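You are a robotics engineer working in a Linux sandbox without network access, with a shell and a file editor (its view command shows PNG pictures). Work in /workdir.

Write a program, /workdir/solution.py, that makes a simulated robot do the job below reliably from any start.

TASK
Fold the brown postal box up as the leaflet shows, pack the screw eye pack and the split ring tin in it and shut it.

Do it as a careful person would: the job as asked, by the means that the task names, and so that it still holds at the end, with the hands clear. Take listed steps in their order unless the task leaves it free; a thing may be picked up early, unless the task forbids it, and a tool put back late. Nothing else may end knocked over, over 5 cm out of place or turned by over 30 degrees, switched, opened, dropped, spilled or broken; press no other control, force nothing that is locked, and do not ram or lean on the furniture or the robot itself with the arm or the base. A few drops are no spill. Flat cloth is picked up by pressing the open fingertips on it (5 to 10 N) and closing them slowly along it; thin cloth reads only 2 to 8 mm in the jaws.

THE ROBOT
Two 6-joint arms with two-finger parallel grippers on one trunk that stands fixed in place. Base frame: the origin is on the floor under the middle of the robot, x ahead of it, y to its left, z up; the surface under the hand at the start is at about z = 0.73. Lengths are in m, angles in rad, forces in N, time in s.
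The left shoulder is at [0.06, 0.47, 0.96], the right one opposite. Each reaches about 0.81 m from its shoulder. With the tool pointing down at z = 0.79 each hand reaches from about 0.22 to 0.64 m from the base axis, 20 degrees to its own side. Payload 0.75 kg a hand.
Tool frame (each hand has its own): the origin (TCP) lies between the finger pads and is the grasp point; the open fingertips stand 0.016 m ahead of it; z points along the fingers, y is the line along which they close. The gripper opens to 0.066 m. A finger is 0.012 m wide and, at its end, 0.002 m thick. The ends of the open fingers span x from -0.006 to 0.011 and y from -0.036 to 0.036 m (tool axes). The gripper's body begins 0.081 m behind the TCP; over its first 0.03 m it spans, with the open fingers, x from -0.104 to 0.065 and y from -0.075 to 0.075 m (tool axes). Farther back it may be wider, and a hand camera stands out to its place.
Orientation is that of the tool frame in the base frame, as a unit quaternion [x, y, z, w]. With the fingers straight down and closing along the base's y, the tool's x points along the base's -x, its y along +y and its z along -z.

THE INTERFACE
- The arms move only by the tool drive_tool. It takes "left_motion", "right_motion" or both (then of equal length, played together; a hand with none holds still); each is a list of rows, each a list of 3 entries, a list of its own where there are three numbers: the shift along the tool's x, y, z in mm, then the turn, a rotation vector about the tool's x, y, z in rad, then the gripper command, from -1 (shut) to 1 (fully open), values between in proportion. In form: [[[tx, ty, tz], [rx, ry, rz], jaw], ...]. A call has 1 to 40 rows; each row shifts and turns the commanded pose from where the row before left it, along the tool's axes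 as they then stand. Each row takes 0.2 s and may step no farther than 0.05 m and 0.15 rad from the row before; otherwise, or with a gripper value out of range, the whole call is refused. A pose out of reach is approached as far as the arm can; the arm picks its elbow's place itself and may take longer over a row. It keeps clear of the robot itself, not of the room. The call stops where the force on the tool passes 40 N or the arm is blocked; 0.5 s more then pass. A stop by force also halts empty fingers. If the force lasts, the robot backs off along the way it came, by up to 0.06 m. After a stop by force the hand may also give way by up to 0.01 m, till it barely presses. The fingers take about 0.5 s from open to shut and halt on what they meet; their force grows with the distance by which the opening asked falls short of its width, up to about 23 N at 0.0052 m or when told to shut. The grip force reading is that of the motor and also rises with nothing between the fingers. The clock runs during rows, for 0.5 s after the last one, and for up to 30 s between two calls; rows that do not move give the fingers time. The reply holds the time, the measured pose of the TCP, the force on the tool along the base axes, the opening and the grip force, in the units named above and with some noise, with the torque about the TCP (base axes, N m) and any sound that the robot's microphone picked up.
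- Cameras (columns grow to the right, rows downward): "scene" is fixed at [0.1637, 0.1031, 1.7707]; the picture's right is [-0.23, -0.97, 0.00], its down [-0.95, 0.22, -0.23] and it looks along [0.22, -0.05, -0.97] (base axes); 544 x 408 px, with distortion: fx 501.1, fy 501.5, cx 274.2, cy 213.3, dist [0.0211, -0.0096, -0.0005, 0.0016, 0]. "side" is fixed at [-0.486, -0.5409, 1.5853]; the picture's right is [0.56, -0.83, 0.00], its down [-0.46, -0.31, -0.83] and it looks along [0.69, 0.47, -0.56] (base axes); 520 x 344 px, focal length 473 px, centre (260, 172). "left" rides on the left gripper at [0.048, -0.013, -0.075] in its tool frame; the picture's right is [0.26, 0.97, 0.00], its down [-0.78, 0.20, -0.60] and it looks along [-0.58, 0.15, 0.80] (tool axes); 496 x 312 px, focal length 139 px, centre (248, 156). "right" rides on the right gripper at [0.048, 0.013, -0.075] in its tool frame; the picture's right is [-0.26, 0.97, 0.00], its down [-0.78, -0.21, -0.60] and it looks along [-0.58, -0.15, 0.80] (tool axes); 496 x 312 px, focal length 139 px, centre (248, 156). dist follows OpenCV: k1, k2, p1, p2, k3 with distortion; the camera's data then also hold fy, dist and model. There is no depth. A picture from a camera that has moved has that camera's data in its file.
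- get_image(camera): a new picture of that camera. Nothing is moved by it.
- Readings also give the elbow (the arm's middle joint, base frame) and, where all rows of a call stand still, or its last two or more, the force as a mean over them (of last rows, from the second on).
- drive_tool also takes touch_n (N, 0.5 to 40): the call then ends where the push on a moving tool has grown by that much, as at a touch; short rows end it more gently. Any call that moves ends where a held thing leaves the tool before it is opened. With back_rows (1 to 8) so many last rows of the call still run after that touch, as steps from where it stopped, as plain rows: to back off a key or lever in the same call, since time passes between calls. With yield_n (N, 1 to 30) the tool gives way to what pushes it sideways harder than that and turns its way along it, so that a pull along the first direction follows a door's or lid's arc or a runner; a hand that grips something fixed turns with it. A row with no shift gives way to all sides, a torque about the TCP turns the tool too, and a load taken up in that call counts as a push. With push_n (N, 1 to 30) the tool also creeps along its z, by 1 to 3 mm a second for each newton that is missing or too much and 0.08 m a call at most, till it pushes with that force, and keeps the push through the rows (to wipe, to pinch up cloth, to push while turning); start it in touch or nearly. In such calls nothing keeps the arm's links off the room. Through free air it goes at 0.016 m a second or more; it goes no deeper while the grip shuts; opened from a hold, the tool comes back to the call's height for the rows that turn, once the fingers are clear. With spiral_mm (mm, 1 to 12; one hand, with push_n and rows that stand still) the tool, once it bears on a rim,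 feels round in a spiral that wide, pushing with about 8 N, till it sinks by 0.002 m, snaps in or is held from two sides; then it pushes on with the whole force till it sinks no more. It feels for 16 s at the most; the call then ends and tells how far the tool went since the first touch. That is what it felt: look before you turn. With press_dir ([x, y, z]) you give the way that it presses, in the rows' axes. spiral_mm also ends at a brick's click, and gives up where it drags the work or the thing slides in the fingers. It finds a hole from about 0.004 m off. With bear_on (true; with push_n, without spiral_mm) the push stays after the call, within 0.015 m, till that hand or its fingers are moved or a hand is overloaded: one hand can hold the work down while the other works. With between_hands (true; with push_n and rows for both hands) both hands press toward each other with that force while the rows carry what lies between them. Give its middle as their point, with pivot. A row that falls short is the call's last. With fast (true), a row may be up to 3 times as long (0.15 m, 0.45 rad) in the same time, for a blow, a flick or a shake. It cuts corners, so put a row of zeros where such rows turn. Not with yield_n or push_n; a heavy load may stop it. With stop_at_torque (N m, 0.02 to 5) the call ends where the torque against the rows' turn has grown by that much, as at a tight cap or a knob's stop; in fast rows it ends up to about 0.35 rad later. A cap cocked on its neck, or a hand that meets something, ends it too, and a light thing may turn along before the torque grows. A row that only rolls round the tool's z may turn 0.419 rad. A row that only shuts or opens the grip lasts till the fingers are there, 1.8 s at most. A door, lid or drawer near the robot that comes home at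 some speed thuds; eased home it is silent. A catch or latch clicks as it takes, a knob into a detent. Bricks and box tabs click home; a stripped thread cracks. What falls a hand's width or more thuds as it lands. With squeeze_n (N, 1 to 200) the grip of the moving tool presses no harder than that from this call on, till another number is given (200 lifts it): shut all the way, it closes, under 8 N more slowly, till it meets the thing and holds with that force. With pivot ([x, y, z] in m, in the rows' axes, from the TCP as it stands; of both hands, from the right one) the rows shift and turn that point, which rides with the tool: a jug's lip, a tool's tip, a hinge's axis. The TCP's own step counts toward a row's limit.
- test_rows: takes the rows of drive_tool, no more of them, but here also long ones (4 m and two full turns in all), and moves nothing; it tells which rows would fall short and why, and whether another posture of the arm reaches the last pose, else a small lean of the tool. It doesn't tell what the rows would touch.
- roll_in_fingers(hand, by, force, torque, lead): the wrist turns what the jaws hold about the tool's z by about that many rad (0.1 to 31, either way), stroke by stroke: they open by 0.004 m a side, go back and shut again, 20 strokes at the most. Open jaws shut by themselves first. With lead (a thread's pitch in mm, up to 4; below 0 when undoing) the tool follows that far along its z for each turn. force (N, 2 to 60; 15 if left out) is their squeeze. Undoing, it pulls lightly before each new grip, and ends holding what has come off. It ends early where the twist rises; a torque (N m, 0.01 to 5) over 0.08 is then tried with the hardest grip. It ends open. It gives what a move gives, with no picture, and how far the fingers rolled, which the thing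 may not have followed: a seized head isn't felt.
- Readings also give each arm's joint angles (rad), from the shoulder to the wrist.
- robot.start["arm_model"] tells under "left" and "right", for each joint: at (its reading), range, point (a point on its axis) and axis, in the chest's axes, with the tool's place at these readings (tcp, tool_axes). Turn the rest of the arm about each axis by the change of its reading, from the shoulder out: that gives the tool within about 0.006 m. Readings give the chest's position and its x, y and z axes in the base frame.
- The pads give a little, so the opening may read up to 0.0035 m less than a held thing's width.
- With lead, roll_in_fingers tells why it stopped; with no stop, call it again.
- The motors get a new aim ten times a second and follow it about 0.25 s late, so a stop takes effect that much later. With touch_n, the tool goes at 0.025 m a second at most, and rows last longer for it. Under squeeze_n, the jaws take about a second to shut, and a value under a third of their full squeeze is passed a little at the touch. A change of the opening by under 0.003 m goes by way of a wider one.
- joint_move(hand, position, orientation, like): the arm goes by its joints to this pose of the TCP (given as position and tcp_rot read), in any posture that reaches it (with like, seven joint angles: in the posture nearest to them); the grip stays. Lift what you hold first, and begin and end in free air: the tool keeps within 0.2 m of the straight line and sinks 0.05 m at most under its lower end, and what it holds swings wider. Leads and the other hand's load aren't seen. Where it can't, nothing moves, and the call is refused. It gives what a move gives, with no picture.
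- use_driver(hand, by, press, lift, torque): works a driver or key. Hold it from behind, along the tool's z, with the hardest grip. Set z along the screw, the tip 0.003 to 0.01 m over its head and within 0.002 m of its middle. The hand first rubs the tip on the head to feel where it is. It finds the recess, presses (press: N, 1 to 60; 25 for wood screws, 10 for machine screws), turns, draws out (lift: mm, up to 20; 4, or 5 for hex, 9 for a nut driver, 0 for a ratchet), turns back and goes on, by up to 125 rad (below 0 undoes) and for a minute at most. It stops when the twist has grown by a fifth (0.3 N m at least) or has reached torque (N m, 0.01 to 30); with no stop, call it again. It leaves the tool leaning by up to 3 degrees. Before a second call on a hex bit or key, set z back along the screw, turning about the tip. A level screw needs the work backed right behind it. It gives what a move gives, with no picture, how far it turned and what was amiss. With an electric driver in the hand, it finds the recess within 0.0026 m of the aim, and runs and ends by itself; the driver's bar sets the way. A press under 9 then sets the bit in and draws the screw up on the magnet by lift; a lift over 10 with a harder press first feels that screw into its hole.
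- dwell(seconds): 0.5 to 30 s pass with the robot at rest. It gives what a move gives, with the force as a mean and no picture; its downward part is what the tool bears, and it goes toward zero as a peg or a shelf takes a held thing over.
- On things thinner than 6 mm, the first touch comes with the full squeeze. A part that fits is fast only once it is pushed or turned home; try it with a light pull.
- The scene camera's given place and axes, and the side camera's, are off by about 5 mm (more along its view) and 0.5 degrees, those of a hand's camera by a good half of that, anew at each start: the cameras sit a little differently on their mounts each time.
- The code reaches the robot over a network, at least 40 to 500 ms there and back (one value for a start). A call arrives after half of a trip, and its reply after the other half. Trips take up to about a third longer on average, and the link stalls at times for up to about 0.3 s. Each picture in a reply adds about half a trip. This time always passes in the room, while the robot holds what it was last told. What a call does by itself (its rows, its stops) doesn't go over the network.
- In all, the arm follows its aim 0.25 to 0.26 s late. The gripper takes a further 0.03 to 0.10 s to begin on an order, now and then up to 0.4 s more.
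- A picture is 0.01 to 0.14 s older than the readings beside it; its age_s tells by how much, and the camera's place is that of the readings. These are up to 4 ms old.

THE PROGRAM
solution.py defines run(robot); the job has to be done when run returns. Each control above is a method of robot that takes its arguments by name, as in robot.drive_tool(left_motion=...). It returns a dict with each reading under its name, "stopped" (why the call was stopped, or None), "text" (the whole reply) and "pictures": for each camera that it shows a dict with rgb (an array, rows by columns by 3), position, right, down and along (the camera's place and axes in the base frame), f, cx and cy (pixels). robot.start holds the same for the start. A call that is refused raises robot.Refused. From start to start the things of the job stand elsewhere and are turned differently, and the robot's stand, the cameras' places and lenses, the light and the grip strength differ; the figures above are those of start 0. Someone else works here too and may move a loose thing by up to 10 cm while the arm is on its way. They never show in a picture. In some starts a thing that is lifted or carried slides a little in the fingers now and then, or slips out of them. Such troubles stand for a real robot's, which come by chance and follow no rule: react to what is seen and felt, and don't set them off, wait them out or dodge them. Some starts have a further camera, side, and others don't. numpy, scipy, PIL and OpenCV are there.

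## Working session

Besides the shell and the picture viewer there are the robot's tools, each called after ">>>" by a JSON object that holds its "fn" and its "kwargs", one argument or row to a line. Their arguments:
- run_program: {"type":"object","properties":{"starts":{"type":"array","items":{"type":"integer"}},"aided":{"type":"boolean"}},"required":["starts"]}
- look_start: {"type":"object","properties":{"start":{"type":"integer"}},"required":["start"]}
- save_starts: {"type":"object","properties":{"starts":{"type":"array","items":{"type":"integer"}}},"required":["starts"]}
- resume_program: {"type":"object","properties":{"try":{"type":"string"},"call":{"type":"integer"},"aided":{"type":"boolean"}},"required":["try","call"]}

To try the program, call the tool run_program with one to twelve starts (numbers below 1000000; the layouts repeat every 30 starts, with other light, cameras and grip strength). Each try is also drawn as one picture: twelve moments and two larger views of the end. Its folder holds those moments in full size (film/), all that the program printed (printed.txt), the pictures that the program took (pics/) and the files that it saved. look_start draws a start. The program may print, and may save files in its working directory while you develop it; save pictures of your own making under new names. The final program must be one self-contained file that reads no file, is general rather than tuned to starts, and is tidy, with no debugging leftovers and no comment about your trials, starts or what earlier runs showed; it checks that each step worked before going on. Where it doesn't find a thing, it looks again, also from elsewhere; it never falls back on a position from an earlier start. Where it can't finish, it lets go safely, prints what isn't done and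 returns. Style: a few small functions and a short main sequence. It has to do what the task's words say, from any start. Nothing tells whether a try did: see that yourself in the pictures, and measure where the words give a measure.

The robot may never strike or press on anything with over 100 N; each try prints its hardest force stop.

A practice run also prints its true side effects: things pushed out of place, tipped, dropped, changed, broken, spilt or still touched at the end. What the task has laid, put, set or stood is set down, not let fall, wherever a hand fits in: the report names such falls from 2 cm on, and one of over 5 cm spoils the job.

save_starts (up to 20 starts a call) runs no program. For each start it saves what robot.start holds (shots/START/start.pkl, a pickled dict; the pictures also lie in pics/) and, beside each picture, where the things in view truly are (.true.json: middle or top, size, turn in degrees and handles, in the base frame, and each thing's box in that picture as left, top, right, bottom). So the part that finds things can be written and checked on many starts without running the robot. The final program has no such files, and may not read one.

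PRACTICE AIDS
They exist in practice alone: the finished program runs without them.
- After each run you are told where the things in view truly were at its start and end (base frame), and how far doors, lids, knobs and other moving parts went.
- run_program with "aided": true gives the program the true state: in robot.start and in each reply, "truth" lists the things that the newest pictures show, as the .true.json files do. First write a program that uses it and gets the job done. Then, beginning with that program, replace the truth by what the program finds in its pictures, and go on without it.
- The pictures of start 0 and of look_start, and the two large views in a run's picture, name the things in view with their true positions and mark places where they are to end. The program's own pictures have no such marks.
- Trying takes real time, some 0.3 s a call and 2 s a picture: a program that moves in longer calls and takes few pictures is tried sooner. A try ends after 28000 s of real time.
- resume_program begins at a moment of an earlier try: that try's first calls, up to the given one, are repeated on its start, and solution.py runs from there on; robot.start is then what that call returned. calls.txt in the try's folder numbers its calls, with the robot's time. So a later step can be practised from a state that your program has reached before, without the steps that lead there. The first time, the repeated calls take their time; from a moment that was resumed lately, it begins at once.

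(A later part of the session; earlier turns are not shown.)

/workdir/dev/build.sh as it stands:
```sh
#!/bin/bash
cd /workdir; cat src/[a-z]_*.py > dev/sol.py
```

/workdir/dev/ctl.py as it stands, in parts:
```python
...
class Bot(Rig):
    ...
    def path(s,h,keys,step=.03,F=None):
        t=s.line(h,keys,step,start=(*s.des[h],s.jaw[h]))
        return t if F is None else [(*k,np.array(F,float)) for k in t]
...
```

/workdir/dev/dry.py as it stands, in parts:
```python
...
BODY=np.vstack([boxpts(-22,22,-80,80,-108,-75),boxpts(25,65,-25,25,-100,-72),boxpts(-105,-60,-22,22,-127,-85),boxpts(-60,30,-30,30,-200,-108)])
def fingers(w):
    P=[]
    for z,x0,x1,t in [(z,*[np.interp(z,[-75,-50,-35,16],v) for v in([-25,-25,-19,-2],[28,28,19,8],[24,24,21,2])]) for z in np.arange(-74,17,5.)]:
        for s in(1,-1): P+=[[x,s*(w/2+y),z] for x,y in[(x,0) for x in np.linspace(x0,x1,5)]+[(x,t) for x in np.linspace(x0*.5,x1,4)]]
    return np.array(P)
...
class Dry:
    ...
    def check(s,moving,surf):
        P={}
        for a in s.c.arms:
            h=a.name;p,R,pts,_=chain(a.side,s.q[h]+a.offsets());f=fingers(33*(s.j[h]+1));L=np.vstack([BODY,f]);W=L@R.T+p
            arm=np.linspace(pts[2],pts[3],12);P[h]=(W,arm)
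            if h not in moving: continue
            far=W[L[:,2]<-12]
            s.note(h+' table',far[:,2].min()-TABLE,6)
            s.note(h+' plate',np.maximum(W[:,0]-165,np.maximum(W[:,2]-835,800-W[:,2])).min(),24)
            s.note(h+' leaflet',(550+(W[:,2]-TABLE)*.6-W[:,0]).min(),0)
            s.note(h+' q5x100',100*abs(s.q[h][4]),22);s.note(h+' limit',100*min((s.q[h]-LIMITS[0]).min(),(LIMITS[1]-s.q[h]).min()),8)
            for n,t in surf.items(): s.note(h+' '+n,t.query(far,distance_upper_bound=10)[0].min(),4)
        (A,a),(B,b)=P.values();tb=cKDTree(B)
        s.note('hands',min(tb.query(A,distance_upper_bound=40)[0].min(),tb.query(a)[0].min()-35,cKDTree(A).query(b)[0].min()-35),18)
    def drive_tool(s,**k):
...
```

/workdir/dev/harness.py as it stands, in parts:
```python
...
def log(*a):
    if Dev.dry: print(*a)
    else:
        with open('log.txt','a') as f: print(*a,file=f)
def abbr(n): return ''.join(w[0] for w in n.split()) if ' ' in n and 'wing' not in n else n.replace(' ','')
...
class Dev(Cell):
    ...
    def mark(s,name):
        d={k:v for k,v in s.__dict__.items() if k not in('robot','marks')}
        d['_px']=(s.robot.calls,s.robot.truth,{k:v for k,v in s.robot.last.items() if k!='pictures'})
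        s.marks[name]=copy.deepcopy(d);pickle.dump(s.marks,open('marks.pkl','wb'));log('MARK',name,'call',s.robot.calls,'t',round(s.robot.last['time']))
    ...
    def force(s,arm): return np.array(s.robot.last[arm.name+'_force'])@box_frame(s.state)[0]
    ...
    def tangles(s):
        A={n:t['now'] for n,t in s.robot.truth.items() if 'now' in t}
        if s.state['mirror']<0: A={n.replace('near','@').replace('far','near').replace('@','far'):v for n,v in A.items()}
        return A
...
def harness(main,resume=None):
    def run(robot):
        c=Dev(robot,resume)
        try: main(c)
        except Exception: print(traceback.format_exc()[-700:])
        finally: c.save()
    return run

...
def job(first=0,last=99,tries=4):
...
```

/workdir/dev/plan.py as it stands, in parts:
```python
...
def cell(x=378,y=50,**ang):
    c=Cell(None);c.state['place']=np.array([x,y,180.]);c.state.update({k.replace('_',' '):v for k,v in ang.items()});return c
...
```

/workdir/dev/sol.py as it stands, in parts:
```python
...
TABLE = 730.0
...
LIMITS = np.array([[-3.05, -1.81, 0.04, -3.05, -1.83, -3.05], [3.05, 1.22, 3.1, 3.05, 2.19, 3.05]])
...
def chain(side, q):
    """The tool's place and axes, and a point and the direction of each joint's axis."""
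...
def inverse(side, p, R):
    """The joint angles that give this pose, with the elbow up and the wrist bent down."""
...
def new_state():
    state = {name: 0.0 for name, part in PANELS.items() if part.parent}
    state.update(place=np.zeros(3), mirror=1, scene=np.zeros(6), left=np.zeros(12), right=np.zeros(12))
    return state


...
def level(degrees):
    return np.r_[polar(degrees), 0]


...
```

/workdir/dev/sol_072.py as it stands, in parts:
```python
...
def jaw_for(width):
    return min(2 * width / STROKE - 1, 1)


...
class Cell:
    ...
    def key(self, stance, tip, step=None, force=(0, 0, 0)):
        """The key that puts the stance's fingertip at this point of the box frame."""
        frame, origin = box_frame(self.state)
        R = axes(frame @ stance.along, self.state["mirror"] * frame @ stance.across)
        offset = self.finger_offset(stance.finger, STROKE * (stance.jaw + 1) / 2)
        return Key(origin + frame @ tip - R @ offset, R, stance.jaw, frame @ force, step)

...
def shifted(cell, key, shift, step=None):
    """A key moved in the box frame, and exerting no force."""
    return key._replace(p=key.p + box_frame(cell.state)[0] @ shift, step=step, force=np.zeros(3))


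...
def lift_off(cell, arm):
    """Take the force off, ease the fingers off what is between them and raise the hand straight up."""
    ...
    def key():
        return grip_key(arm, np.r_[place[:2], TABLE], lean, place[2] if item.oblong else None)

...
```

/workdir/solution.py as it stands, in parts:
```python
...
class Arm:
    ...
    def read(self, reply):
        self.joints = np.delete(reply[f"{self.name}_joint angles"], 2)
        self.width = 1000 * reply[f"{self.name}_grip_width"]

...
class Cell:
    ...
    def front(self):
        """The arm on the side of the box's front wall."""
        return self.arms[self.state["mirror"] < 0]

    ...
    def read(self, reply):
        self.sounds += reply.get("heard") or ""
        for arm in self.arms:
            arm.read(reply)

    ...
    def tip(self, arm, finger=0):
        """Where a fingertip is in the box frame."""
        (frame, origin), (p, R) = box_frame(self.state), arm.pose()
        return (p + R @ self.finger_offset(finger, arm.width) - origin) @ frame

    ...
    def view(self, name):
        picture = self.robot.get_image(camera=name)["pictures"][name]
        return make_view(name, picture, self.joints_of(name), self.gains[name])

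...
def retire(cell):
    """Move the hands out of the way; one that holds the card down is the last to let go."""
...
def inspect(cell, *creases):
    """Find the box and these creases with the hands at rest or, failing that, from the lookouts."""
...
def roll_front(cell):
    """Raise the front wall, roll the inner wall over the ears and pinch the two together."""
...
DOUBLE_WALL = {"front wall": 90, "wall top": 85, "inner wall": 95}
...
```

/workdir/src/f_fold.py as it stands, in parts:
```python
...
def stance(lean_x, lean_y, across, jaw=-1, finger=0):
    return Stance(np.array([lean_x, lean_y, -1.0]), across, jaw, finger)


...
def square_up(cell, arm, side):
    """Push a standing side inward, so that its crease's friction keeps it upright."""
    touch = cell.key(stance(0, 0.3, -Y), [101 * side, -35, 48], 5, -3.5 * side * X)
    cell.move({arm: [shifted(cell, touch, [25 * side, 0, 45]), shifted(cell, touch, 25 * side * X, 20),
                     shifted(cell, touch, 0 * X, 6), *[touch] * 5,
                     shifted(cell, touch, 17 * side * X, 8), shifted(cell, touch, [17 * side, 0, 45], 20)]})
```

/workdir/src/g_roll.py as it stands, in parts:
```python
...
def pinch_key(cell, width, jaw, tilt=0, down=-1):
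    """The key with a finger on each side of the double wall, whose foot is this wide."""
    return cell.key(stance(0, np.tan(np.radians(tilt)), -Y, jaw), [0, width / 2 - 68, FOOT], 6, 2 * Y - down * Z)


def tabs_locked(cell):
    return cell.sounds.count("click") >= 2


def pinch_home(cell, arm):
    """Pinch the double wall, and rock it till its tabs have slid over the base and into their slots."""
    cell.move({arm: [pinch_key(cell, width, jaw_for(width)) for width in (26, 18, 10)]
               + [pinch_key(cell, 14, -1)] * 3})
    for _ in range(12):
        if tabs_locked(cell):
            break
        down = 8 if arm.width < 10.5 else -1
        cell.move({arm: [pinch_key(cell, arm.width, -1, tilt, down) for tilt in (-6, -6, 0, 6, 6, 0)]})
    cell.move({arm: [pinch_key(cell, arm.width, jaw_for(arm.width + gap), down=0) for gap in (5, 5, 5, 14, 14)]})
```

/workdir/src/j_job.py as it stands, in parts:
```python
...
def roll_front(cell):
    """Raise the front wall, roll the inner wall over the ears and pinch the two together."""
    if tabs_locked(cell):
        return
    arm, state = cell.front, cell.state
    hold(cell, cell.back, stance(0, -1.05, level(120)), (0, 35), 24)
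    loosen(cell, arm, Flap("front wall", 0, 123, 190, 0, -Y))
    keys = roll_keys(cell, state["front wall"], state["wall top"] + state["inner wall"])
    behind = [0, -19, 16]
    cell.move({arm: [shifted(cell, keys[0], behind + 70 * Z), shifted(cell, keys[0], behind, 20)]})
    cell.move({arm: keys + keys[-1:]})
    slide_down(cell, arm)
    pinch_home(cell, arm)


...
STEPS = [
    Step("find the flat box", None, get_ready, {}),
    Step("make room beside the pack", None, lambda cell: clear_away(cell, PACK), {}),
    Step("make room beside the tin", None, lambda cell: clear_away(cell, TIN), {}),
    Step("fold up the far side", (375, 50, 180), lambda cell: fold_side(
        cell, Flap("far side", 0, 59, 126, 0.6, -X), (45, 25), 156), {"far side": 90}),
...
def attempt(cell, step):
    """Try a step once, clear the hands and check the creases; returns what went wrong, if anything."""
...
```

>>> {"fn": "resume_program", "kwargs": {
  "try": "072_start125",
  "call": 219,
  "aided": true
}}

```text
start 125: the program ran to its end; ended at 576 s after 53 calls; force stops 0; side effects: post box is still touched; picture: runs/081_start125/film.png
truly, at the start (base frame, m): brown postal box middle [0.357, 0.07, 0.731], turned 168.0 degrees; screw eye pack middle [0.509, 0.51, 0.738], turned 95.0 degrees; brown postal box inside top [0.357, 0.068, 0.733], turned 168.0 degrees; split ring tin middle [0.528, -0.2, 0.738], turned -164.0 degrees; brown postal box inner wall middle [0.39, 0.228, 0.731], turned to -0.0 degrees (shut 90.0, open 0.0); brown postal box wall top middle [0.384, 0.196, 0.731], turned to -0.0 degrees (shut 90.0, open 0.0); brown postal box lid middle [0.319, -0.114, 0.731], turned to -0.0 degrees (shut 90.0, open 0.0); brown postal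 box back wall middle [0.338, -0.025, 0.731], turned to -0.0 degrees (shut 90.0, open 0.0); brown postal box front wall middle [0.377, 0.164, 0.731], turned to -0.0 degrees (shut 90.0, open 0.0); brown postal box left lid wing middle [0.43, -0.14, 0.731], turned to 0.0 degrees (shut 90.0, open 0.0); brown postal box left back ear middle [0.462, -0.047, 0.731], turned to 0.0 degrees (shut 90.0, open 0.0); brown postal box lid flap middle [0.301, -0.198, 0.731], turned to -0.0 degrees (shut 90.0, open 0.0); brown postal box right lid wing middle [0.207, -0.094, 0.731], turned to 0.0 degrees (shut 90.0, open 0.0); brown postal box left front ear middle [0.499, 0.134, 0.731], turned to -0.0 degrees (shut 90.0, open 0.0); brown postal box right back ear middle [0.215, 0.005, 0.731], turned to 0.0 degrees (shut 90.0, open 0.0); brown postal box right front ear middle [0.253, 0.186, 0.731], turned to -0.0 degrees (shut 90.0, open 0.0)
truly, at the end (base frame, m): brown postal box middle [0.389, 0.02, 0.731], turned 178.0 degrees; screw eye pack middle [0.509, 0.51, 0.738], turned 95.0 degrees; brown postal box inside top [0.389, 0.018, 0.733], turned 178.0 degrees; split ring tin middle [0.417, -0.481, 0.738], turned 164.0 degrees; brown postal box back wall middle [0.386, -0.076, 0.732], turned to 0.2 degrees (shut 90.0, open 0.0); brown postal box right back ear middle [0.32, -0.042, 0.76], turned to 87.1 degrees (shut 90.0, open 0.0); brown postal box left back ear middle [0.462, -0.048, 0.767], turned to 84.5 degrees (shut 90.0, open 0.0); brown postal box right side middle [0.293, 0.023, 0.761], turned to 91.3 degrees (shut 90.0, open 0.0); brown postal box left side middle [0.492, 0.017, 0.76], turned to 76.3 degrees (shut 90.0, open 0.0); brown postal box lid middle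 [0.383, -0.167, 0.732], turned to -0.2 degrees (shut 90.0, open 0.0); brown postal box right front ear middle [0.325, 0.087, 0.76], turned to 86.3 degrees (shut 90.0, open 0.0); brown postal box left front ear middle [0.466, 0.082, 0.767], turned to 87.7 degrees (shut 90.0, open 0.0); brown postal box front wall middle [0.392, 0.116, 0.732], turned to 0.0 degrees (shut 90.0, open 0.0); brown postal box right lid wing middle [0.269, -0.166, 0.732], turned to 0.2 degrees (shut 90.0, open 0.0); brown postal box left lid wing middle [0.496, -0.174, 0.732], turned to 0.1 degrees (shut 90.0, open 0.0); brown postal box wall top middle [0.393, 0.149, 0.732], turned to -0.1 degrees (shut 90.0, open 0.0)
truly, parts that move: brown postal box inner wall turns from 90 (shut) to 0 (open) degrees: -0 at the start, -0 to 0.1 on the way, 0.1 at the end; brown postal box wall top turns from 90 (shut) to 0 (open) degrees: -0 at the start, -0.1 to -0 on the way, -0.1 at the end; brown postal box lid turns from 90 (shut) to 0 (open) degrees: -0 at the start, -0.2 to -0 on the way, -0.2 at the end; brown postal box back wall turns from 90 (shut) to 0 (open) degrees: -0 at the start, -0 to 0.2 on the way, 0.2 at the end; brown postal box front wall turns from 90 (shut) to 0 (open) degrees: -0 at the start, -0 to 0.1 on the way, 0 at the end; brown postal box left lid wing turns from 90 (shut) to 0 (open) degrees: 0 at the start, 0 to 0.1 on the way, 0.1 at the end; brown postal box left back ear turns from 90 (shut) to 0 (open) degrees: 0 at the start, 0 to 84.6 on the way, 84.5 at the end; brown postal box lid flap turns from 90 (shut) to 0 (open) degrees: -0 at the start, -0 to -0 on the way, -0 at the end
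52 [0.5187, 0.0572, 0.8452] ns=91.4 fs=84.6 | fs=75.3 [391.2  20.4 177.9] [2.2 0.5 0.1]
50 [0.5196, 0.0572, 0.8439] ns=91.4 fs=88.1 | fs=75.3 [391.   20.4 178. ] [2.  0.4 0. ]
54 [0.5184, 0.0585, 0.8484] ns=91.4 fs=88.1 | fs=74.9 [390.5  20.6 178.1] [ 1.4  0.6 -0.1]
56 [0.5146, 0.0586, 0.8517] ns=91.4 fs=88.1 | fs=75.4 [389.8  20.9 178.4] [ 1.8  0.9 -0.4]
44 [0.5148, 0.0612, 0.8395] ns=91.4 fs=88.1 | fs=77.1 [390.1  20.5 178.2] [ 1.1  0.6 -0.2]
40 [0.5155, 0.0603, 0.835] ns=91.3 fs=88.1 | fs=76.3 [390.6  20.4 177.9] [1.6 0.5 0.1]
```

```bash
cd /workdir && cp dev/sol_072.py solution.py
```

```text
(no output)
```

```bash
cd /workdir && tail -12 runs/074_start125/calls.txt | tr '\n' ';'; cat > dev/t125.py <<'E'
import sys; sys.path.insert(0,'/workdir/dev')
from harness import *
def A(c,*names):
    c.view('scene')
    a={abbr(n):v for n,v in c.tangles().items()};return ' '.join(f'{n}={a.get(n,-99):.0f}' for n in names)
def trace(c):
    mv=c.move
    def move(plans,**o):
        mv(plans,**o)
        log(c.robot.calls,f'w={c.front.width:.1f} tip={c.tip(c.front)} F={c.force(c.front)}',A(c,'fw','wt','iw','ns','fs','nfe','ffe'),c.sounds)
    c.move=move
def main(c):
    c.read(c.robot.start)
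    c.state.update(DOUBLE_WALL);inspect(c,*DOUBLE_WALL)
    c.mark('pre');trace(c)
    roll_front(c)
    del c.move
    retire(c);c.state.update(DOUBLE_WALL);inspect(c,*DOUBLE_WALL);print(c.sounds)
run=harness(main,('073_start125',7))
E
cp dev/t125.py solution.py
```

```text
289 537.6 s get_image;290 540.3 s drive_tool;291 540.4 s get_image;292 542.5 s drive_tool;293 545.3 s drive_tool;294 550.4 s drive_tool;295 551.2 s joint_move;296 553.7 s drive_tool;297 554.5 s joint_move;298 554.6 s get_image;299 554.8 s get_image;300 555.0 s get_image;
```

>>> {"fn": "resume_program", "kwargs": {
  "try": "074_start125",
  "call": 300,
  "aided": true
}}

```text
start 125: the program ran to its end; ended at 571 s after 8 calls; force stops 1, the hardest at 40 N; side effects: post box is still touched; post box front is still touched; post box inner is still touched; picture: runs/082_start125/film.png
truly, at the start (base frame, m): brown postal box middle [0.357, 0.07, 0.731], turned 168.0 degrees; screw eye pack middle [0.509, 0.51, 0.738], turned 95.0 degrees; brown postal box inside top [0.357, 0.068, 0.733], turned 168.0 degrees; split ring tin middle [0.528, -0.2, 0.738], turned -164.0 degrees; brown postal box inner wall middle [0.39, 0.228, 0.731], turned to -0.0 degrees (shut 90.0, open 0.0); brown postal box wall top middle [0.384, 0.196, 0.731], turned to -0.0 degrees (shut 90.0, open 0.0); brown postal box lid middle [0.319, -0.114, 0.731], turned to -0.0 degrees (shut 90.0, open 0.0); brown postal box back wall middle [0.338, -0.025, 0.731], turned to -0.0 degrees (shut 90.0, open 0.0); brown postal box front wall middle [0.377, 0.164, 0.731], turned to -0.0 degrees (shut 90.0, open 0.0); brown postal box left lid wing middle [0.43, -0.14, 0.731], turned to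 0.0 degrees (shut 90.0, open 0.0); brown postal box left back ear middle [0.462, -0.047, 0.731], turned to 0.0 degrees (shut 90.0, open 0.0); brown postal box lid flap middle [0.301, -0.198, 0.731], turned to -0.0 degrees (shut 90.0, open 0.0); brown postal box right lid wing middle [0.207, -0.094, 0.731], turned to 0.0 degrees (shut 90.0, open 0.0); brown postal box left front ear middle [0.499, 0.134, 0.731], turned to -0.0 degrees (shut 90.0, open 0.0); brown postal box right back ear middle [0.215, 0.005, 0.731], turned to 0.0 degrees (shut 90.0, open 0.0); brown postal box right front ear middle [0.253, 0.186, 0.731], turned to -0.0 degrees (shut 90.0, open 0.0)
truly, at the end (base frame, m): brown postal box middle [0.391, 0.016, 0.731], turned 177.0 degrees; screw eye pack middle [0.509, 0.51, 0.738], turned 95.0 degrees; brown postal box inside top [0.391, 0.014, 0.733], turned 177.0 degrees; split ring tin middle [0.417, -0.481, 0.738], turned 164.0 degrees; brown postal box inner wall middle [0.393, 0.053, 0.787], turned to 77.4 degrees (shut 90.0, open 0.0); brown postal box wall top middle [0.394, 0.082, 0.794], turned to 32.4 degrees (shut 90.0, open 0.0); brown postal box front wall middle [0.394, 0.083, 0.761], turned to 89.0 degrees (shut 90.0, open 0.0); brown postal box back wall middle [0.386, -0.08, 0.731], turned to 0.1 degrees (shut 90.0, open 0.0); brown postal box right back ear middle [0.321, -0.045, 0.761], turned to 87.0 degrees (shut 90.0, open 0.0); brown postal box left front ear middle [0.462, 0.075, 0.762], turned to 91.9 degrees (shut 90.0, open 0.0); brown postal box left back ear middle [0.456, -0.053, 0.762], turned to 84.4 degrees (shut 90.0, open 0.0); brown postal box right front ear middle [0.327, 0.083, 0.761], turned to 89.6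 degrees (shut 90.0, open 0.0); brown postal box left side middle [0.488, 0.011, 0.761], turned to 88.4 degrees (shut 90.0, open 0.0); brown postal box right side middle [0.295, 0.021, 0.761], turned to 90.8 degrees (shut 90.0, open 0.0); brown postal box lid middle [0.382, -0.171, 0.731], turned to -0.1 degrees (shut 90.0, open 0.0); brown postal box right lid wing middle [0.268, -0.168, 0.732], turned to 0.2 degrees (shut 90.0, open 0.0)
truly, parts that move: brown postal box inner wall turns from 90 (shut) to 0 (open) degrees: -0 at the start, -0 to 122.5 on the way, 77.4 at the end; brown postal box wall top turns from 90 (shut) to 0 (open) degrees: -0 at the start, -0.1 to 61.3 on the way, 32.4 at the end; brown postal box lid turns from 90 (shut) to 0 (open) degrees: -0 at the start, -0.3 to -0 on the way, -0.1 at the end; brown postal box back wall turns from 90 (shut) to 0 (open) degrees: -0 at the start, -0 to 0.3 on the way, 0.1 at the end; brown postal box front wall turns from 90 (shut) to 0 (open) degrees: -0 at the start, -0 to 90.6 on the way, 89 at the end; brown postal box left lid wing turns from 90 (shut) to 0 (open) degrees: 0 at the start, 0 to 0.1 on the way, 0.1 at the end; brown postal box left back ear turns from 90 (shut) to 0 (open) degrees: 0 at the start, 0 to 84.6 on the way, 84.4 at the end; brown postal box lid flap turns from 90 (shut) to 0 (open) degrees: -0 at the start, -0 to 0.1 on the way, 0.1 at the end
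ev/sol.py", line 624, in move
    done += self.drive({arm: (track + track[-1:] * length)[done:length] for arm, track in tracks.items()},
            ~~~~~~~~~~^^^^^^^^^^^^^^^^^^^^^^^^^^^^^^^^^^^^^^^^^^^^^^^^^^^^^^^^^^^^^^^^^^^^^^^^^^^^^^^^^^^^
                       options)
                       ^^^^^^^^
  File "/workdir/dev/sol.py", line 636, in drive
    self.take_stop(reply["stopped"], tracks)
    ~~~~~~~~~~~~~~^^^^^^^^^^^^^^^^^^^^^^^^^^
  File "/workdir/dev/sol.py", line 651, in take_stop
    raise Stopped(reason)
sol.Stopped: stopped in row 11 (left hand): the force on the tool passed its limit at 40 N (the readings are from after the stop); the commanded pose is now the measured one
```

```bash
cd /workdir && cp dev/sol_072.py solution.py; cat runs/082_start125/log.txt | cut -c1-170
```

```text
  look 246 [393.  17. 177.] off [ 1.8  0.1 -0.3] fw=52/52 wt=35/33 iw=70/95 ns=89
MARK pre call 246 t 484
247 w=65.6 tip=[  93.5 -295.   183.1] F=[-0.6  1.4 -1.5] fw=52 wt=35 iw=70 ns=89 fs=88 nfe=86 ffe=88 
249 w=37.4 tip=[  1.3 -95.9  61.4] F=[-2.3  1.3  3.6] fw=52 wt=35 iw=70 ns=89 fs=88 nfe=86 ffe=88 
  ! 251 stopped in row 11 (left hand): the force on the tool passed its limit at 40 N (the readings are from after the stop); the commanded pose is now the measured one [
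```

```bash
cd /workdir && cmp solution.py dev/sol_072.py && echo "solution.py = validated version"; ls runs | tail -4
cat > dev/t125.py <<'E'
import sys; sys.path.insert(0,'/workdir/dev')
from harness import *
def A(c,*names):
    c.view('scene')
    a={abbr(n):v for n,v in c.tangles().items()};return ' '.join(f'{n}={a.get(n,-99):.0f}' for n in names)
def trace(c):
    mv=c.move
    def move(plans,**o):
        mv(plans,**o)
        log(c.robot.calls,f'w={c.front.width:.1f} tip={c.tip(c.front)} F={c.force(c.front)}',A(c,'fw','wt','iw','ns','fs','nfe','ffe'),c.sounds)
    c.move=move
def main(c):
    c.read(c.robot.start)
    c.state.update(DOUBLE_WALL);inspect(c,*DOUBLE_WALL)
    c.state.update({'wall top':30,'inner wall':60})
    trace(c)
    roll_front(c)
    del c.move
    retire(c);c.state.update(DOUBLE_WALL);inspect(c,*DOUBLE_WALL);print(c.sounds)
run=harness(main,('073_start125',7))
E
cp dev/t125.py solution.py
```

```text
solution.py = validated version
079_start125
080_start125
081_start125
082_start125
```

>>> {"fn": "resume_program", "kwargs": {
  "try": "074_start125",
  "call": 300,
  "aided": true
}}

```text
start 125: the program ran to its end; ended at 617 s after 48 calls; force stops 0; side effects: none; picture: runs/083_start125/film.png
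truly, at the start (base frame, m): brown postal box middle [0.357, 0.07, 0.731], turned 168.0 degrees; screw eye pack middle [0.509, 0.51, 0.738], turned 95.0 degrees; brown postal box inside top [0.357, 0.068, 0.733], turned 168.0 degrees; split ring tin middle [0.528, -0.2, 0.738], turned -164.0 degrees; brown postal box inner wall middle [0.39, 0.228, 0.731], turned to -0.0 degrees (shut 90.0, open 0.0); brown postal box wall top middle [0.384, 0.196, 0.731], turned to -0.0 degrees (shut 90.0, open 0.0); brown postal box lid middle [0.319, -0.114, 0.731], turned to -0.0 degrees (shut 90.0, open 0.0); brown postal box back wall middle [0.338, -0.025, 0.731], turned to -0.0 degrees (shut 90.0, open 0.0); brown postal box front wall middle [0.377, 0.164, 0.731], turned to -0.0 degrees (shut 90.0, open 0.0); brown postal box left lid wing middle [0.43, -0.14, 0.731], turned to 0.0 degrees (shut 90.0, open 0.0); brown postal box left back ear middle [0.462, -0.047, 0.731], turned to 0.0 degrees (shut 90.0, open 0.0); brown postal box lid flap middle [0.301, -0.198, 0.731], turned to -0.0 degrees (shut 90.0, open 0.0); brown postal box right lid wing middle [0.207, -0.094, 0.731], turned to 0.0 degrees (shut 90.0, open 0.0); brown postal box left front ear middle [0.499, 0.134, 0.731], turned to -0.0 degrees (shut 90.0, open 0.0); brown postal box right back ear middle [0.215, 0.005, 0.731], turned to 0.0 degrees (shut 90.0, open 0.0); brown postal box right front ear middle [0.253, 0.186, 0.731], turned to -0.0 degrees (shut 90.0, open 0.0)
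truly, at the end (base frame, m): brown postal box middle [0.39, 0.017, 0.731], turned 178.0 degrees; screw eye pack middle [0.509, 0.51, 0.738], turned 95.0 degrees; brown postal box inside top [0.39, 0.015, 0.733], turned 178.0 degrees; split ring tin middle [0.417, -0.481, 0.738], turned 164.0 degrees; brown postal box lid flap middle [0.379, -0.257, 0.732], turned to 0.1 degrees (shut 90.0, open 0.0); brown postal box right lid wing middle [0.269, -0.169, 0.732], turned to 0.2 degrees (shut 90.0, open 0.0); brown postal box lid middle [0.382, -0.17, 0.732], turned to -0.3 degrees (shut 90.0, open 0.0); brown postal box wall top middle [0.395, 0.12, 0.781], turned to 34.8 degrees (shut 90.0, open 0.0); brown postal box inner wall middle [0.394, 0.093, 0.796], turned to 70.6 degrees (shut 90.0, open 0.0); brown postal box right front ear middle [0.326, 0.084, 0.761], turned to 87.0 degrees (shut 90.0, open 0.0); brown postal box front wall middle [0.394, 0.102, 0.755], turned to 51.8 degrees (shut 90.0, open 0.0); brown postal box left lid wing middle [0.496, -0.178, 0.732], turned to 0.1 degrees (shut 90.0, open 0.0); brown postal box back wall middle [0.386, -0.08, 0.732], turned to 0.2 degrees (shut 90.0, open 0.0); brown postal box right back ear middle [0.32, -0.045, 0.761], turned to 87.0 degrees (shut 90.0, open 0.0); brown postal box left front ear middle [0.461, 0.078, 0.762], turned to 87.9 degrees (shut 90.0, open 0.0); brown postal box right side middle [0.294, 0.021, 0.761], turned to 89.6 degrees (shut 90.0, open 0.0)
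truly, parts that move: brown postal box inner wall turns from 90 (shut) to 0 (open) degrees: -0 at the start, -0 to 120.7 on the way, 70.6 at the end; brown postal box wall top turns from 90 (shut) to 0 (open) degrees: -0 at the start, -0 to 61.1 on the way, 34.8 at the end; brown postal box lid turns from 90 (shut) to 0 (open) degrees: -0 at the start, -0.3 to -0 on the way, -0.3 at the end; brown postal box back wall turns from 90 (shut) to 0 (open) degrees: -0 at the start, -0 to 0.3 on the way, 0.2 at the end; brown postal box front wall turns from 90 (shut) to 0 (open) degrees: -0 at the start, -0 to 90.5 on the way, 51.8 at the end; brown postal box left lid wing turns from 90 (shut) to 0 (open) degrees: 0 at the start, 0 to 0.1 on the way, 0.1 at the end; brown postal box left back ear turns from 90 (shut) to 0 (open) degrees: 0 at the start, 0 to 84.4 on the way, 84.3 at the end; brown postal box lid flap turns from 90 (shut) to 0 (open) degrees: -0 at the start, -0 to 0.1 on the way, 0.1 at the end
```

```bash
cd /workdir && cp dev/sol_072.py solution.py; cat $(ls -d runs/* | tail -1)/log.txt | cut -c1-170
```

```text
  look 246 [393.  17. 177.] off [ 1.8  0.2 -0.3] fw=52/52 wt=35/28 iw=70/95 ns=89
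247 w=65.6 tip=[  93.6 -295.   182.5] F=[-0.7  1.6 -1.3] fw=52 wt=35 iw=70 ns=89 fs=88 nfe=86 ffe=88 
249 w=47.6 tip=[  -1.7 -105.5   73. ] F=[ 7.1 -3.8  4.2] fw=52 wt=35 iw=70 ns=89 fs=88 nfe=86 ffe=88 
251 w=34.0 tip=[  0.6 -52.1  17.3] F=[-2.4 -0.9  6.8] fw=90 wt=48 iw=103 ns=90 fs=88 nfe=90 ffe=90 
253 w=33.7 tip=[  1.  -51.8  15.2] F=[-0.9 -3.1  6.2] fw=90 wt=48 iw=104 ns=90 fs=88 nfe=90 ffe=90 
255 w=8.2 tip=[ -0.7 -63.2  12. ] F=[-8.4  4.8 -7. ] fw=90 wt=59 iw=121 ns=90 fs=88 nfe=90 ffe=90 
257 w=8.5 tip=[ -0.8 -63.2  10.8] F=[ 5.1 -7.6  5.8] fw=90 wt=60 iw=119 ns=90 fs=88 nfe=90 ffe=90 
259 w=8.5 tip=[ -1.3 -63.7   9.7] F=[ 3.5 -7.3  3. ] fw=90 wt=61 iw=119 ns=90 fs=88 nfe=90 ffe=90 
261 w=8.5 tip=[ -1.1 -63.4   8.9] F=[ 5.9 -7.4  2.8] fw=90 wt=61 iw=119 ns=90 fs=88 nfe=90 ffe=90 
263 w=8.5 tip=[ -0.6 -63.7   8.2] F=[ 5.2 -8.3  4.8] fw=90 wt=61 iw=119 ns=90 fs=88 nfe=90 ffe=90 
265 w=8.5 tip=[ -0.7 -63.8   6.9] F=[ 4.1 -6.9  3. ] fw=90 wt=61 iw=119 ns=90 fs=88 nfe=90 ffe=90 
267 w=8.5 tip=[  0.5 -64.1   6.9] F=[ 5.2 -5.9  0.3] fw=90 wt=61 iw=119 ns=90 fs=88 nfe=90 ffe=90 
269 w=8.5 tip=[  0.7 -63.8   7.7] F=[ 4.6 -8.   2.5] fw=90 wt=61 iw=119 ns=90 fs=88 nfe=90 ffe=90 
271 w=8.5 tip=[  1.1 -64.2   7. ] F=[ 4.7 -7.   2.4] fw=90 wt=61 iw=119 ns=90 fs=88 nfe=90 ffe=90 
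273 w=8.5 tip=[  1.4 -64.5   7. ] F=[ 4.5 -7.3  2.4] fw=90 wt=61 iw=119 ns=90 fs=88 nfe=90 ffe=90 
275 w=8.5 tip=[  0.7 -64.4   7.5] F=[ 4.8 -7.7  1.7] fw=90 wt=61 iw=119 ns=90 fs=88 nfe=90 ffe=90 
277 w=8.5 tip=[  1.9 -64.    7.2] F=[ 6.1 -8.4  4.2] fw=90 wt=61 iw=119 ns=90 fs=88 nfe=90 ffe=90 
279 w=8.2 tip=[  1.6 -64.1   6.7] F=[ 7.2 -9.4  3.5] fw=90 wt=61 iw=118 ns=90 fs=88 nfe=90 ffe=90 
281 w=21.4 tip=[  3.2 -58.2  16.7] F=[-7.7  6.8 -2.8] fw=89 wt=50 iw=114 ns=90 fs=88 nfe=90 ffe=90 
  look 291 [392.  18. 178.] off [2.3 0.6 0.4] fw=52/53 wt=35/21 iw=71/95 fbe=84
```

```bash
cd /workdir && ls -d runs/034*; cat runs/034*/solution.py | tail -30; cat runs/034*/printed.txt | tail -12 | cut -c1-200; cat src/i_items.py | head -5; grep -n "def level" -A3 src/*.py
```

```text
runs/034_start21
import sys; sys.path.insert(0,'/workdir/dev')
from harness import *
def main(c):
    F,B=c.front,c.back
    def st(t):
        c.view('scene');A=c.tangles()
        print(t,c.tip(B),c.force(B),round(F.width,1),[A[n] for n in('front wall','wall top','inner wall','near side','near front ear')])
    P=stance(-.9,-.55,-Y)
    c.move({B:[B.aim._replace(force=0*Z)]*2})
    for y in (-63.5,-62):
        c.move({B:[c.key(P,np.array([65,y,74.]),4)]*2})
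        c.move({B:[c.key(P,np.array([65,y,68.]),2),c.key(P,np.array([65,y,68.]),4,-8*Z)]});st(y)
        c.move({B:[c.key(P,np.array([65,y+1,68.]),4,-24*Z)]*3});st(y)
        if y==-63.5:
            k=F.aim._replace(force=0*Z)
            for w in (16,24,32,16,0):
                c.move({F:[k._replace(jaw=w/33-1,p=k.p+box_frame(c.state)[0]@[0,max(w-9,0)/2,-8])]*3},squeeze_n=200 if w==0 else 15);st(f'w{w}')
            c.move({B:[B.aim._replace(force=0*Z)]*2})
run=harness(main,('033_start21','pressed'))
-63.5 [ 67.7 -62.7  66.8] [ 1.8  1.  11.7] 9.0 [90.3, 62.5, 117.2, 88.0, 89.9]
-63.5 [ 67.8 -62.6  66.2] [ 3.1  8.6 24.3] 9.0 [90.2, 72.2, 108.0, 88.4, 89.8]
  ! 213 None ['heard: click, click']
w16 [ 67.8 -62.3  65. ] [ 3.   7.7 25.1] 16.2 [90.0, 80.4, 98.8, 88.8, 89.6]
w24 [ 67.8 -62.3  65. ] [ 2.5  7.  24.2] 24.3 [90.0, 80.4, 98.8, 88.8, 89.6]
w32 [ 67.9 -62.   63.8] [ 2.6  7.9 23.7] 32.4 [90.0, 80.4, 98.8, 88.8, 89.6]
w16 [ 67.7 -61.6  63.8] [ 3.2  5.8 24.5] 15.9 [89.9, 80.6, 98.6, 88.8, 89.6]
w0 [ 67.5 -62.3  64.5] [ 1.7  5.3 23.4] 8.4 [89.8, 81.3, 99.2, 88.9, 89.6]
-62 [ 67.  -61.2  65.1] [2.1 1.2 9.5] 8.4 [89.7, 81.4, 99.0, 88.9, 89.6]
-62 [ 67.6 -60.2  63. ] [-0.3 -1.8 20.9] 8.4 [90.0, 81.4, 99.1, 88.9, 89.6]
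# ------------------------------------------------------------------------------------ packing

# A thing to pack: how it is found and the score that leaves no doubt, its width in the jaws, whether
# they must take it across, and its place in the box.
Item = namedtuple("Item", "name find certain width oblong spot")
src/i_items.py:12:def level(degrees):
src/i_items.py-13-    return np.r_[polar(degrees), 0]
src/i_items.py-14-
src/i_items.py-15-
```

```bash
cd /workdir && python3 - <<'E'
p='src/g_roll.py';s=open(p).read()
s=s.replace('''def pinch_home(cell, arm):
''','''def help_down(cell, pinching, helper):
    """Press the pinched wall down past the ears' tops with the other hand, and ease the pinch."""
    pose, ridge = stance(-0.9, -0.55, -Y), np.array([65, -63, 68])
    above = cell.key(pose, ridge + [40, 25, 45])
    lift_off(cell, helper)
    cell.move({helper: [above, cell.key(pose, ridge + 8 * Z, 20), cell.key(pose, ridge, 2)]
               + [cell.key(pose, ridge, 3, -24 * Z)] * 3})
    cell.move({pinching: [pinch_key(cell, 9, jaw_for(width), down=0) for width in (13, 13, 16, 16, 16, 9, 9, 9)]})
    cell.move({helper: [shifted(cell, helper.aim, 0 * Z), shifted(cell, helper.aim, 10 * Z, 5), above]})


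def pinch_home(cell, arm):
''')
s=s.replace('''for tilt in (-6, -6, 0, 6, 6, 0)]})
''','''for tilt in (-6, -6, 0, 6, 6, 0)]})
    if not tabs_locked(cell):
        help_down(cell, arm, cell.back)
''')
open(p,'w').write(s)
p='src/j_job.py';s=open(p).read()
s=s.replace('''state["wall top"] + state["inner wall"])''','''min(state["wall top"] + state["inner wall"], 90))''')
open(p,'w').write(s)
p='src/f_fold.py';s=open(p).read()
s=s.replace('''[101 * side, -35, 48], 5''','''[103 * side, -35, 40], 5''').replace('[25 * side, 0, 45]','[25 * side, 0, 55]').replace('[17 * side, 0, 45]','[20 * side, 0, 55]').replace('shifted(cell, touch, 17 * side * X, 8)','shifted(cell, touch, 20 * side * X, 8)')
open(p,'w').write(s)
E
cat > solution.py <<'E'
import sys; sys.path.insert(0,'/workdir/dev')
from harness import *
def main(c):
    job(0,6)(c)
    sol.tabs_locked=lambda c:False
    sol.attempt(c,sol.STEPS[7])
run=harness(main)
E
python3 dev/dry.py 21 | cut -c1-220; python3 dev/dry.py 14 | cut -c1-220 | grep -E "dry|help|square|retire|lift"; cp dev/sol_072.py solution.py
```

```text
dry ok 619 s
  land:899/drive:632 left leaflet -5
  engage:913/drive:632 left leaflet -4
  flick:920/drive:632 left leaflet -5
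  bend_to:929/drive:632 hands 17; right near back ear 1; right far back ear 1; left near front ear 1; left far front ear 1
  bend_to:933/drive:632 hands 17; right near back ear 2; right far back ear 2; left near front ear 2; left far front ear 2
  fold_over:959/drive:632 hands 17
  fold_ear:982/drive:632 right near back ear 1; right far back ear 1; left near front ear 1; left far front ear 1
  help_down:1046/drive:632 right plate 22; hands 9
  help_down:1048/drive:632 hands 12
  help_down:1049/drive:632 hands 7; right plate 22
dry ok 623 s
  help_down:1046/drive:632 left plate 21; hands 9
  help_down:1048/drive:632 hands 12
  help_down:1049/drive:632 hands 7; left plate 21
```

```bash
cd /workdir && cat > tmp/helpsearch.py <<'E'
import sys; sys.path.insert(0,'/workdir/dev')
from dry import *
import itertools
class C(Cell):
    def __init__(s,pl): s.state=new_state();s.state['place']=np.array(pl,float)
def cloud(side,k):
    q=inverse(side,k.p,k.R);p,R,pts,_=chain(side,q);L=np.vstack([BODY,fingers(33*(k.jaw+1))])
    return L@R.T+p,np.linspace(pts[2],pts[3],12),q,L
c=C([388,18,178])
A,a,_,_=cloud(1,pinch_key(c,9,jaw_for(16)));ta=cKDTree(A)
out=[]
for x,lx,ly,ac in itertools.product((-85,-70,70,85),(0,.3,.6,.9,1.2),(0,-.3,-.6,-.9,-1.2),range(0,360,30)):
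    try:
        st=stance(-np.sign(x)*lx,ly,level(ac));m={}
        for d in (np.zeros(3),np.array([np.sign(x)*15,20,40])):
            B,b,q,L=cloud(-1,c.key(st,np.array([x,-63,68])+d))
            r=dict(hands=min(ta.query(B)[0].min(),ta.query(b)[0].min()-35,cKDTree(B).query(a)[0].min()-35),
               plate=np.maximum(B[:,0]-165,np.maximum(B[:,2]-835,800-B[:,2])).min()-10,leaf=(550+(B[:,2]-TABLE)*.6-B[:,0]).min()+15,
               low=B[L[:,2]<-30][:,2].min()-TABLE-50,q5=100*abs(q[4]),lim=100*min((q-LIMITS[0]).min(),(LIMITS[1]-q).min())+10)
            m={k:min(v,m.get(k,1e9)) for k,v in r.items()}
        out.append((min(m.values()),(x,lx,ly,ac),{k:round(v) for k,v in m.items()},q.round(1)))
    except Failed: pass
out.sort(key=lambda o:-o[0])
for o in out[:14]: print(o[1:])
print(inverse(-1,*c.key(stance(0,-1.05,level(120)),np.array([0,35,6]))[:2]).round(1))
E
python3 tmp/helpsearch.py
```

```text
((85, 0.6, -0.9, 270), {'hands': 20, 'plate': 20, 'leaf': 297, 'low': 28, 'q5': 20, 'lim': 59}, array([ 1.2,  0.5,  1.8, -1.4,  0.2,  2.4]))
((85, 0.6, -0.9, 300), {'hands': 19, 'plate': 21, 'leaf': 298, 'low': 29, 'q5': 20, 'lim': 63}, array([ 1.2,  0.5,  1.8, -1.4,  0.2,  1.9]))
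((85, 0.6, -0.6, 300), {'hands': 19, 'plate': 19, 'leaf': 298, 'low': 43, 'q5': 43, 'lim': 60}, array([ 1.3,  0.6,  1.6, -0.8,  0.5,  1.4]))
((85, 0.3, 0, 90), {'hands': 19, 'plate': 19, 'leaf': 297, 'low': 60, 'q5': 129, 'lim': 27}, array([ 1.3,  0.9,  0.9, -0.3,  1.3, -1.8]))
((85, 0.6, 0, 240), {'hands': 19, 'plate': 18, 'leaf': 298, 'low': 49, 'q5': 122, 'lim': 31}, array([ 1.3,  0.8,  1. , -0.6,  1.2,  2. ]))
((70, 0.9, 0, 240), {'hands': 18, 'plate': 18, 'leaf': 284, 'low': 39, 'q5': 120, 'lim': 29}, array([ 1.4,  0.9,  1.1, -0.8,  1.2,  2.1]))
((85, 0.3, -0.3, 240), {'hands': 18, 'plate': 36, 'leaf': 296, 'low': 55, 'q5': 78, 'lim': 52}, array([ 1.2,  0.7,  1.3, -0.3,  0.8,  1.9]))
((70, 0.9, -0.3, 240), {'hands': 18, 'plate': 19, 'leaf': 284, 'low': 37, 'q5': 84, 'lim': 46}, array([ 1.4,  0.7,  1.4, -0.9,  0.9,  2.3]))
((70, 0.9, -0.3, 300), {'hands': 17, 'plate': 19, 'leaf': 284, 'low': 37, 'q5': 85, 'lim': 45}, array([ 1.4,  0.7,  1.4, -0.9,  0.9,  1.5]))
((70, 0.9, -0.6, 240), {'hands': 17, 'plate': 17, 'leaf': 283, 'low': 24, 'q5': 57, 'lim': 50}, array([ 1.3,  0.6,  1.6, -1.2,  0.6,  2.6]))
((85, 0.6, -0.3, 240), {'hands': 26, 'plate': 17, 'leaf': 298, 'low': 45, 'q5': 77, 'lim': 51}, array([ 1.3,  0.7,  1.4, -0.6,  0.8,  2.2]))
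((70, 0.9, -0.3, 270), {'hands': 17, 'plate': 20, 'leaf': 284, 'low': 36, 'q5': 85, 'lim': 46}, array([ 1.4,  0.7,  1.4, -0.9,  0.9,  1.9]))
((70, 0.9, 0, 270), {'hands': 17, 'plate': 21, 'leaf': 284, 'low': 42, 'q5': 120, 'lim': 29}, array([ 1.4,  0.9,  1.1, -0.8,  1.2,  1.7]))
((85, 0.6, -0.6, 240), {'hands': 25, 'plate': 17, 'leaf': 297, 'low': 34, 'q5': 42, 'lim': 60}, array([ 1.3,  0.6,  1.6, -0.8,  0.5,  2.4]))
[0.7 0.8 1.7 1.6 0.5 1.8]
```

```bash
cd /workdir && python3 - <<'E'
p='src/g_roll.py';s=open(p).read()
s=s.replace('stance(-0.9, -0.55, -Y), np.array([65, -63, 68])','stance(-0.5, -0.3, level(240)), np.array([85, -63, 67])').replace('ridge + [40, 25, 45]','ridge + [15, 40, 45]')
open(p,'w').write(s)
E
cat > solution.py <<'E'
import sys; sys.path.insert(0,'/workdir/dev')
from harness import *
def main(c):
    job(0,6)(c)
    sol.tabs_locked=lambda c:False
    sol.attempt(c,sol.STEPS[7])
run=harness(main)
E
sed -i "s/cKDTree(A).query(b)\[0\].min()-35),18)/cKDTree(A).query(b)[0].min()-35),float(os.environ.get('HANDS',18)))/" dev/dry.py
HANDS=30 python3 dev/dry.py 21 | cut -c1-220 | grep -E "dry|help|square|retire|lift"; cp dev/sol_072.py solution.py
```

```text
dry ok 617 s
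  lift_off:718/drive:632 hands 21
  help_down:1046/drive:632 hands 14
  help_down:1048/drive:632 hands 24
  help_down:1049/drive:632 hands 22
  retire:727/drive:632 hands 12
```

```bash
cd /workdir && python3 - <<'E'
p='src/g_roll.py';s=open(p).read()
s=s.replace('above = cell.key(pose, ridge + [15, 40, 45])','aside = cell.key(pose, ridge + [10, 120, 70])').replace('[above, cell.key','[aside, cell.key').replace('10 * Z, 5), above]})','10 * Z, 5),\n                        aside._replace(step=25)]})')
open(p,'w').write(s)
E
cat > solution.py <<'E'
import sys; sys.path.insert(0,'/workdir/dev')
from harness import *
def main(c):
    job(0,6)(c)
    sol.tabs_locked=lambda c:False
    sol.attempt(c,sol.STEPS[7])
run=harness(main)
E
HANDS=30 python3 dev/dry.py 21 | cut -c1-220 | grep -E "dry|help|square|retire|lift"
sed -i "/c.state.update({'wall top':30/d" dev/t125.py; cp dev/t125.py solution.py
```

```text
dry ok 619 s
  lift_off:718/drive:632 hands 21
  help_down:1046/drive:632 hands 21
  help_down:1048/drive:632 hands 24
  help_down:1049/drive:632 hands 22
```

>>> {"fn": "resume_program", "kwargs": {
  "try": "074_start125",
  "call": 300,
  "aided": true
}}

```text
start 125: the program ran to its end; ended at 636 s after 60 calls; force stops 0; side effects: none; picture: runs/084_start125/film.png
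truly, at the start (base frame, m): brown postal box middle [0.357, 0.07, 0.731], turned 168.0 degrees; screw eye pack middle [0.509, 0.51, 0.738], turned 95.0 degrees; brown postal box inside top [0.357, 0.068, 0.733], turned 168.0 degrees; split ring tin middle [0.528, -0.2, 0.738], turned -164.0 degrees; brown postal box inner wall middle [0.39, 0.228, 0.731], turned to -0.0 degrees (shut 90.0, open 0.0); brown postal box wall top middle [0.384, 0.196, 0.731], turned to -0.0 degrees (shut 90.0, open 0.0); brown postal box lid middle [0.319, -0.114, 0.731], turned to -0.0 degrees (shut 90.0, open 0.0); brown postal box back wall middle [0.338, -0.025, 0.731], turned to -0.0 degrees (shut 90.0, open 0.0); brown postal box front wall middle [0.377, 0.164, 0.731], turned to -0.0 degrees (shut 90.0, open 0.0); brown postal box left lid wing middle [0.43, -0.14, 0.731], turned to 0.0 degrees (shut 90.0, open 0.0); brown postal box left back ear middle [0.462, -0.047, 0.731], turned to 0.0 degrees (shut 90.0, open 0.0); brown postal box lid flap middle [0.301, -0.198, 0.731], turned to -0.0 degrees (shut 90.0, open 0.0); brown postal box right lid wing middle [0.207, -0.094, 0.731], turned to 0.0 degrees (shut 90.0, open 0.0); brown postal box left front ear middle [0.499, 0.134, 0.731], turned to -0.0 degrees (shut 90.0, open 0.0); brown postal box right back ear middle [0.215, 0.005, 0.731], turned to 0.0 degrees (shut 90.0, open 0.0); brown postal box right front ear middle [0.253, 0.186, 0.731], turned to -0.0 degrees (shut 90.0, open 0.0)
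truly, at the end (base frame, m): brown postal box middle [0.394, 0.029, 0.731], turned 177.0 degrees; screw eye pack middle [0.509, 0.51, 0.738], turned 95.0 degrees; brown postal box inside top [0.394, 0.027, 0.733], turned 177.0 degrees; split ring tin middle [0.417, -0.481, 0.738], turned 164.0 degrees; brown postal box lid flap middle [0.38, -0.245, 0.732], turned to 0.2 degrees (shut 90.0, open 0.0); brown postal box wall top middle [0.399, 0.132, 0.781], turned to 33.8 degrees (shut 90.0, open 0.0); brown postal box right lid wing middle [0.271, -0.156, 0.732], turned to 1.3 degrees (shut 90.0, open 0.0); brown postal box lid middle [0.384, -0.158, 0.732], turned to -0.0 degrees (shut 90.0, open 0.0); brown postal box inner wall middle [0.398, 0.104, 0.792], turned to 78.8 degrees (shut 90.0, open 0.0); brown postal box right front ear middle [0.33, 0.097, 0.761], turned to 87.5 degrees (shut 90.0, open 0.0); brown postal box front wall middle [0.398, 0.114, 0.755], turned to 51.6 degrees (shut 90.0, open 0.0); brown postal box left lid wing middle [0.498, -0.167, 0.732], turned to 0.1 degrees (shut 90.0, open 0.0); brown postal box left front ear middle [0.465, 0.089, 0.762], turned to 87.8 degrees (shut 90.0, open 0.0); brown postal box back wall middle [0.389, -0.067, 0.732], turned to 0.0 degrees (shut 90.0, open 0.0); brown postal box right side middle [0.297, 0.034, 0.761], turned to 90.2 degrees (shut 90.0, open 0.0); brown postal box right back ear middle [0.323, -0.033, 0.761], turned to 86.5 degrees (shut 90.0, open 0.0)
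truly, parts that move: brown postal box inner wall turns from 90 (shut) to 0 (open) degrees: -0 at the start, -0 to 130.7 on the way, 78.8 at the end; brown postal box wall top turns from 90 (shut) to 0 (open) degrees: -0 at the start, -0 to 60 on the way, 33.8 at the end; brown postal box lid turns from 90 (shut) to 0 (open) degrees: -0 at the start, -0.2 to 1 on the way, -0 at the end; brown postal box back wall turns from 90 (shut) to 0 (open) degrees: -0 at the start, -0.2 to 4.2 on the way, 0 at the end; brown postal box front wall turns from 90 (shut) to 0 (open) degrees: -0 at the start, -0 to 90.5 on the way, 51.6 at the end; brown postal box left lid wing turns from 90 (shut) to 0 (open) degrees: 0 at the start, 0 to 0.1 on the way, 0.1 at the end; brown postal box left back ear turns from 90 (shut) to 0 (open) degrees: 0 at the start, 0 to 84.4 on the way, 84 at the end; brown postal box lid flap turns from 90 (shut) to 0 (open) degrees: -0 at the start, -0 to 0.2 on the way, 0.2 at the end
```

```bash
cd /workdir && cp dev/sol_072.py solution.py; tail -14 $(ls -d runs/* | tail -1)/log.txt | cut -c1-170
```

```text
275 w=22.4 tip=[  6.6 -58.5   7.9] F=[ 12.2 -14.5  -0.1] fw=90 wt=32 iw=131 ns=90 fs=90 nfe=90 ffe=90 
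277 w=8.8 tip=[  5.1 -64.1   6.2] F=[ 13.5 -17.9   0.4] fw=90 wt=57 iw=122 ns=90 fs=90 nfe=90 ffe=90 
279 w=8.5 tip=[  5.5 -55.1   8.6] F=[ 4.7 -5.4  0.2] fw=90 wt=60 iw=120 ns=90 fs=90 nfe=90 ffe=90 
281 w=8.5 tip=[  4.7 -51.9   9.8] F=[ 3.8 -3.9  0.8] fw=90 wt=60 iw=120 ns=90 fs=90 nfe=90 ffe=90 
  ! 283 stopped in row 9 (left hand): the held thing left the tool; the commanded pose is now the measured one []
  ! 284 stopped in row 3 (left hand): the held thing left the tool; the commanded pose is now the measured one []
285 w=9.9 tip=[  6.2 -50.6  15.9] F=[ 0.8 -1.2 -0.4] fw=90 wt=57 iw=121 ns=90 fs=90 nfe=90 ffe=90 
  ! 287 stopped in row 1 (left hand): the held thing left the tool; the commanded pose is now the measured one []
  ! 288 stopped in row 4 (left hand): the held thing left the tool; the commanded pose is now the measured one []
289 w=9.9 tip=[  6.4 -51.1  15.9] F=[-0.4 -0.4 -0.1] fw=90 wt=58 iw=120 ns=90 fs=90 nfe=90 ffe=90 
290 w=9.9 tip=[  6.4 -51.1  15.9] F=[-0.4 -0.4 -0.1] fw=90 wt=58 iw=120 ns=90 fs=90 nfe=90 ffe=90 
292 w=9.9 tip=[  6.6 -51.2  15.9] F=[1.  0.1 0.2] fw=90 wt=58 iw=120 ns=90 fs=90 nfe=90 ffe=90 
294 w=22.4 tip=[  5.1 -52.6  18. ] F=[-7.7  6.7 -5.8] fw=89 wt=46 iw=111 ns=90 fs=90 nfe=90 ffe=90 
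  look 303 [396.  29. 177.] off [ 1.9  0.4 -0.1] fw=52/53 wt=34/22 iw=79/95 fbe=84
```

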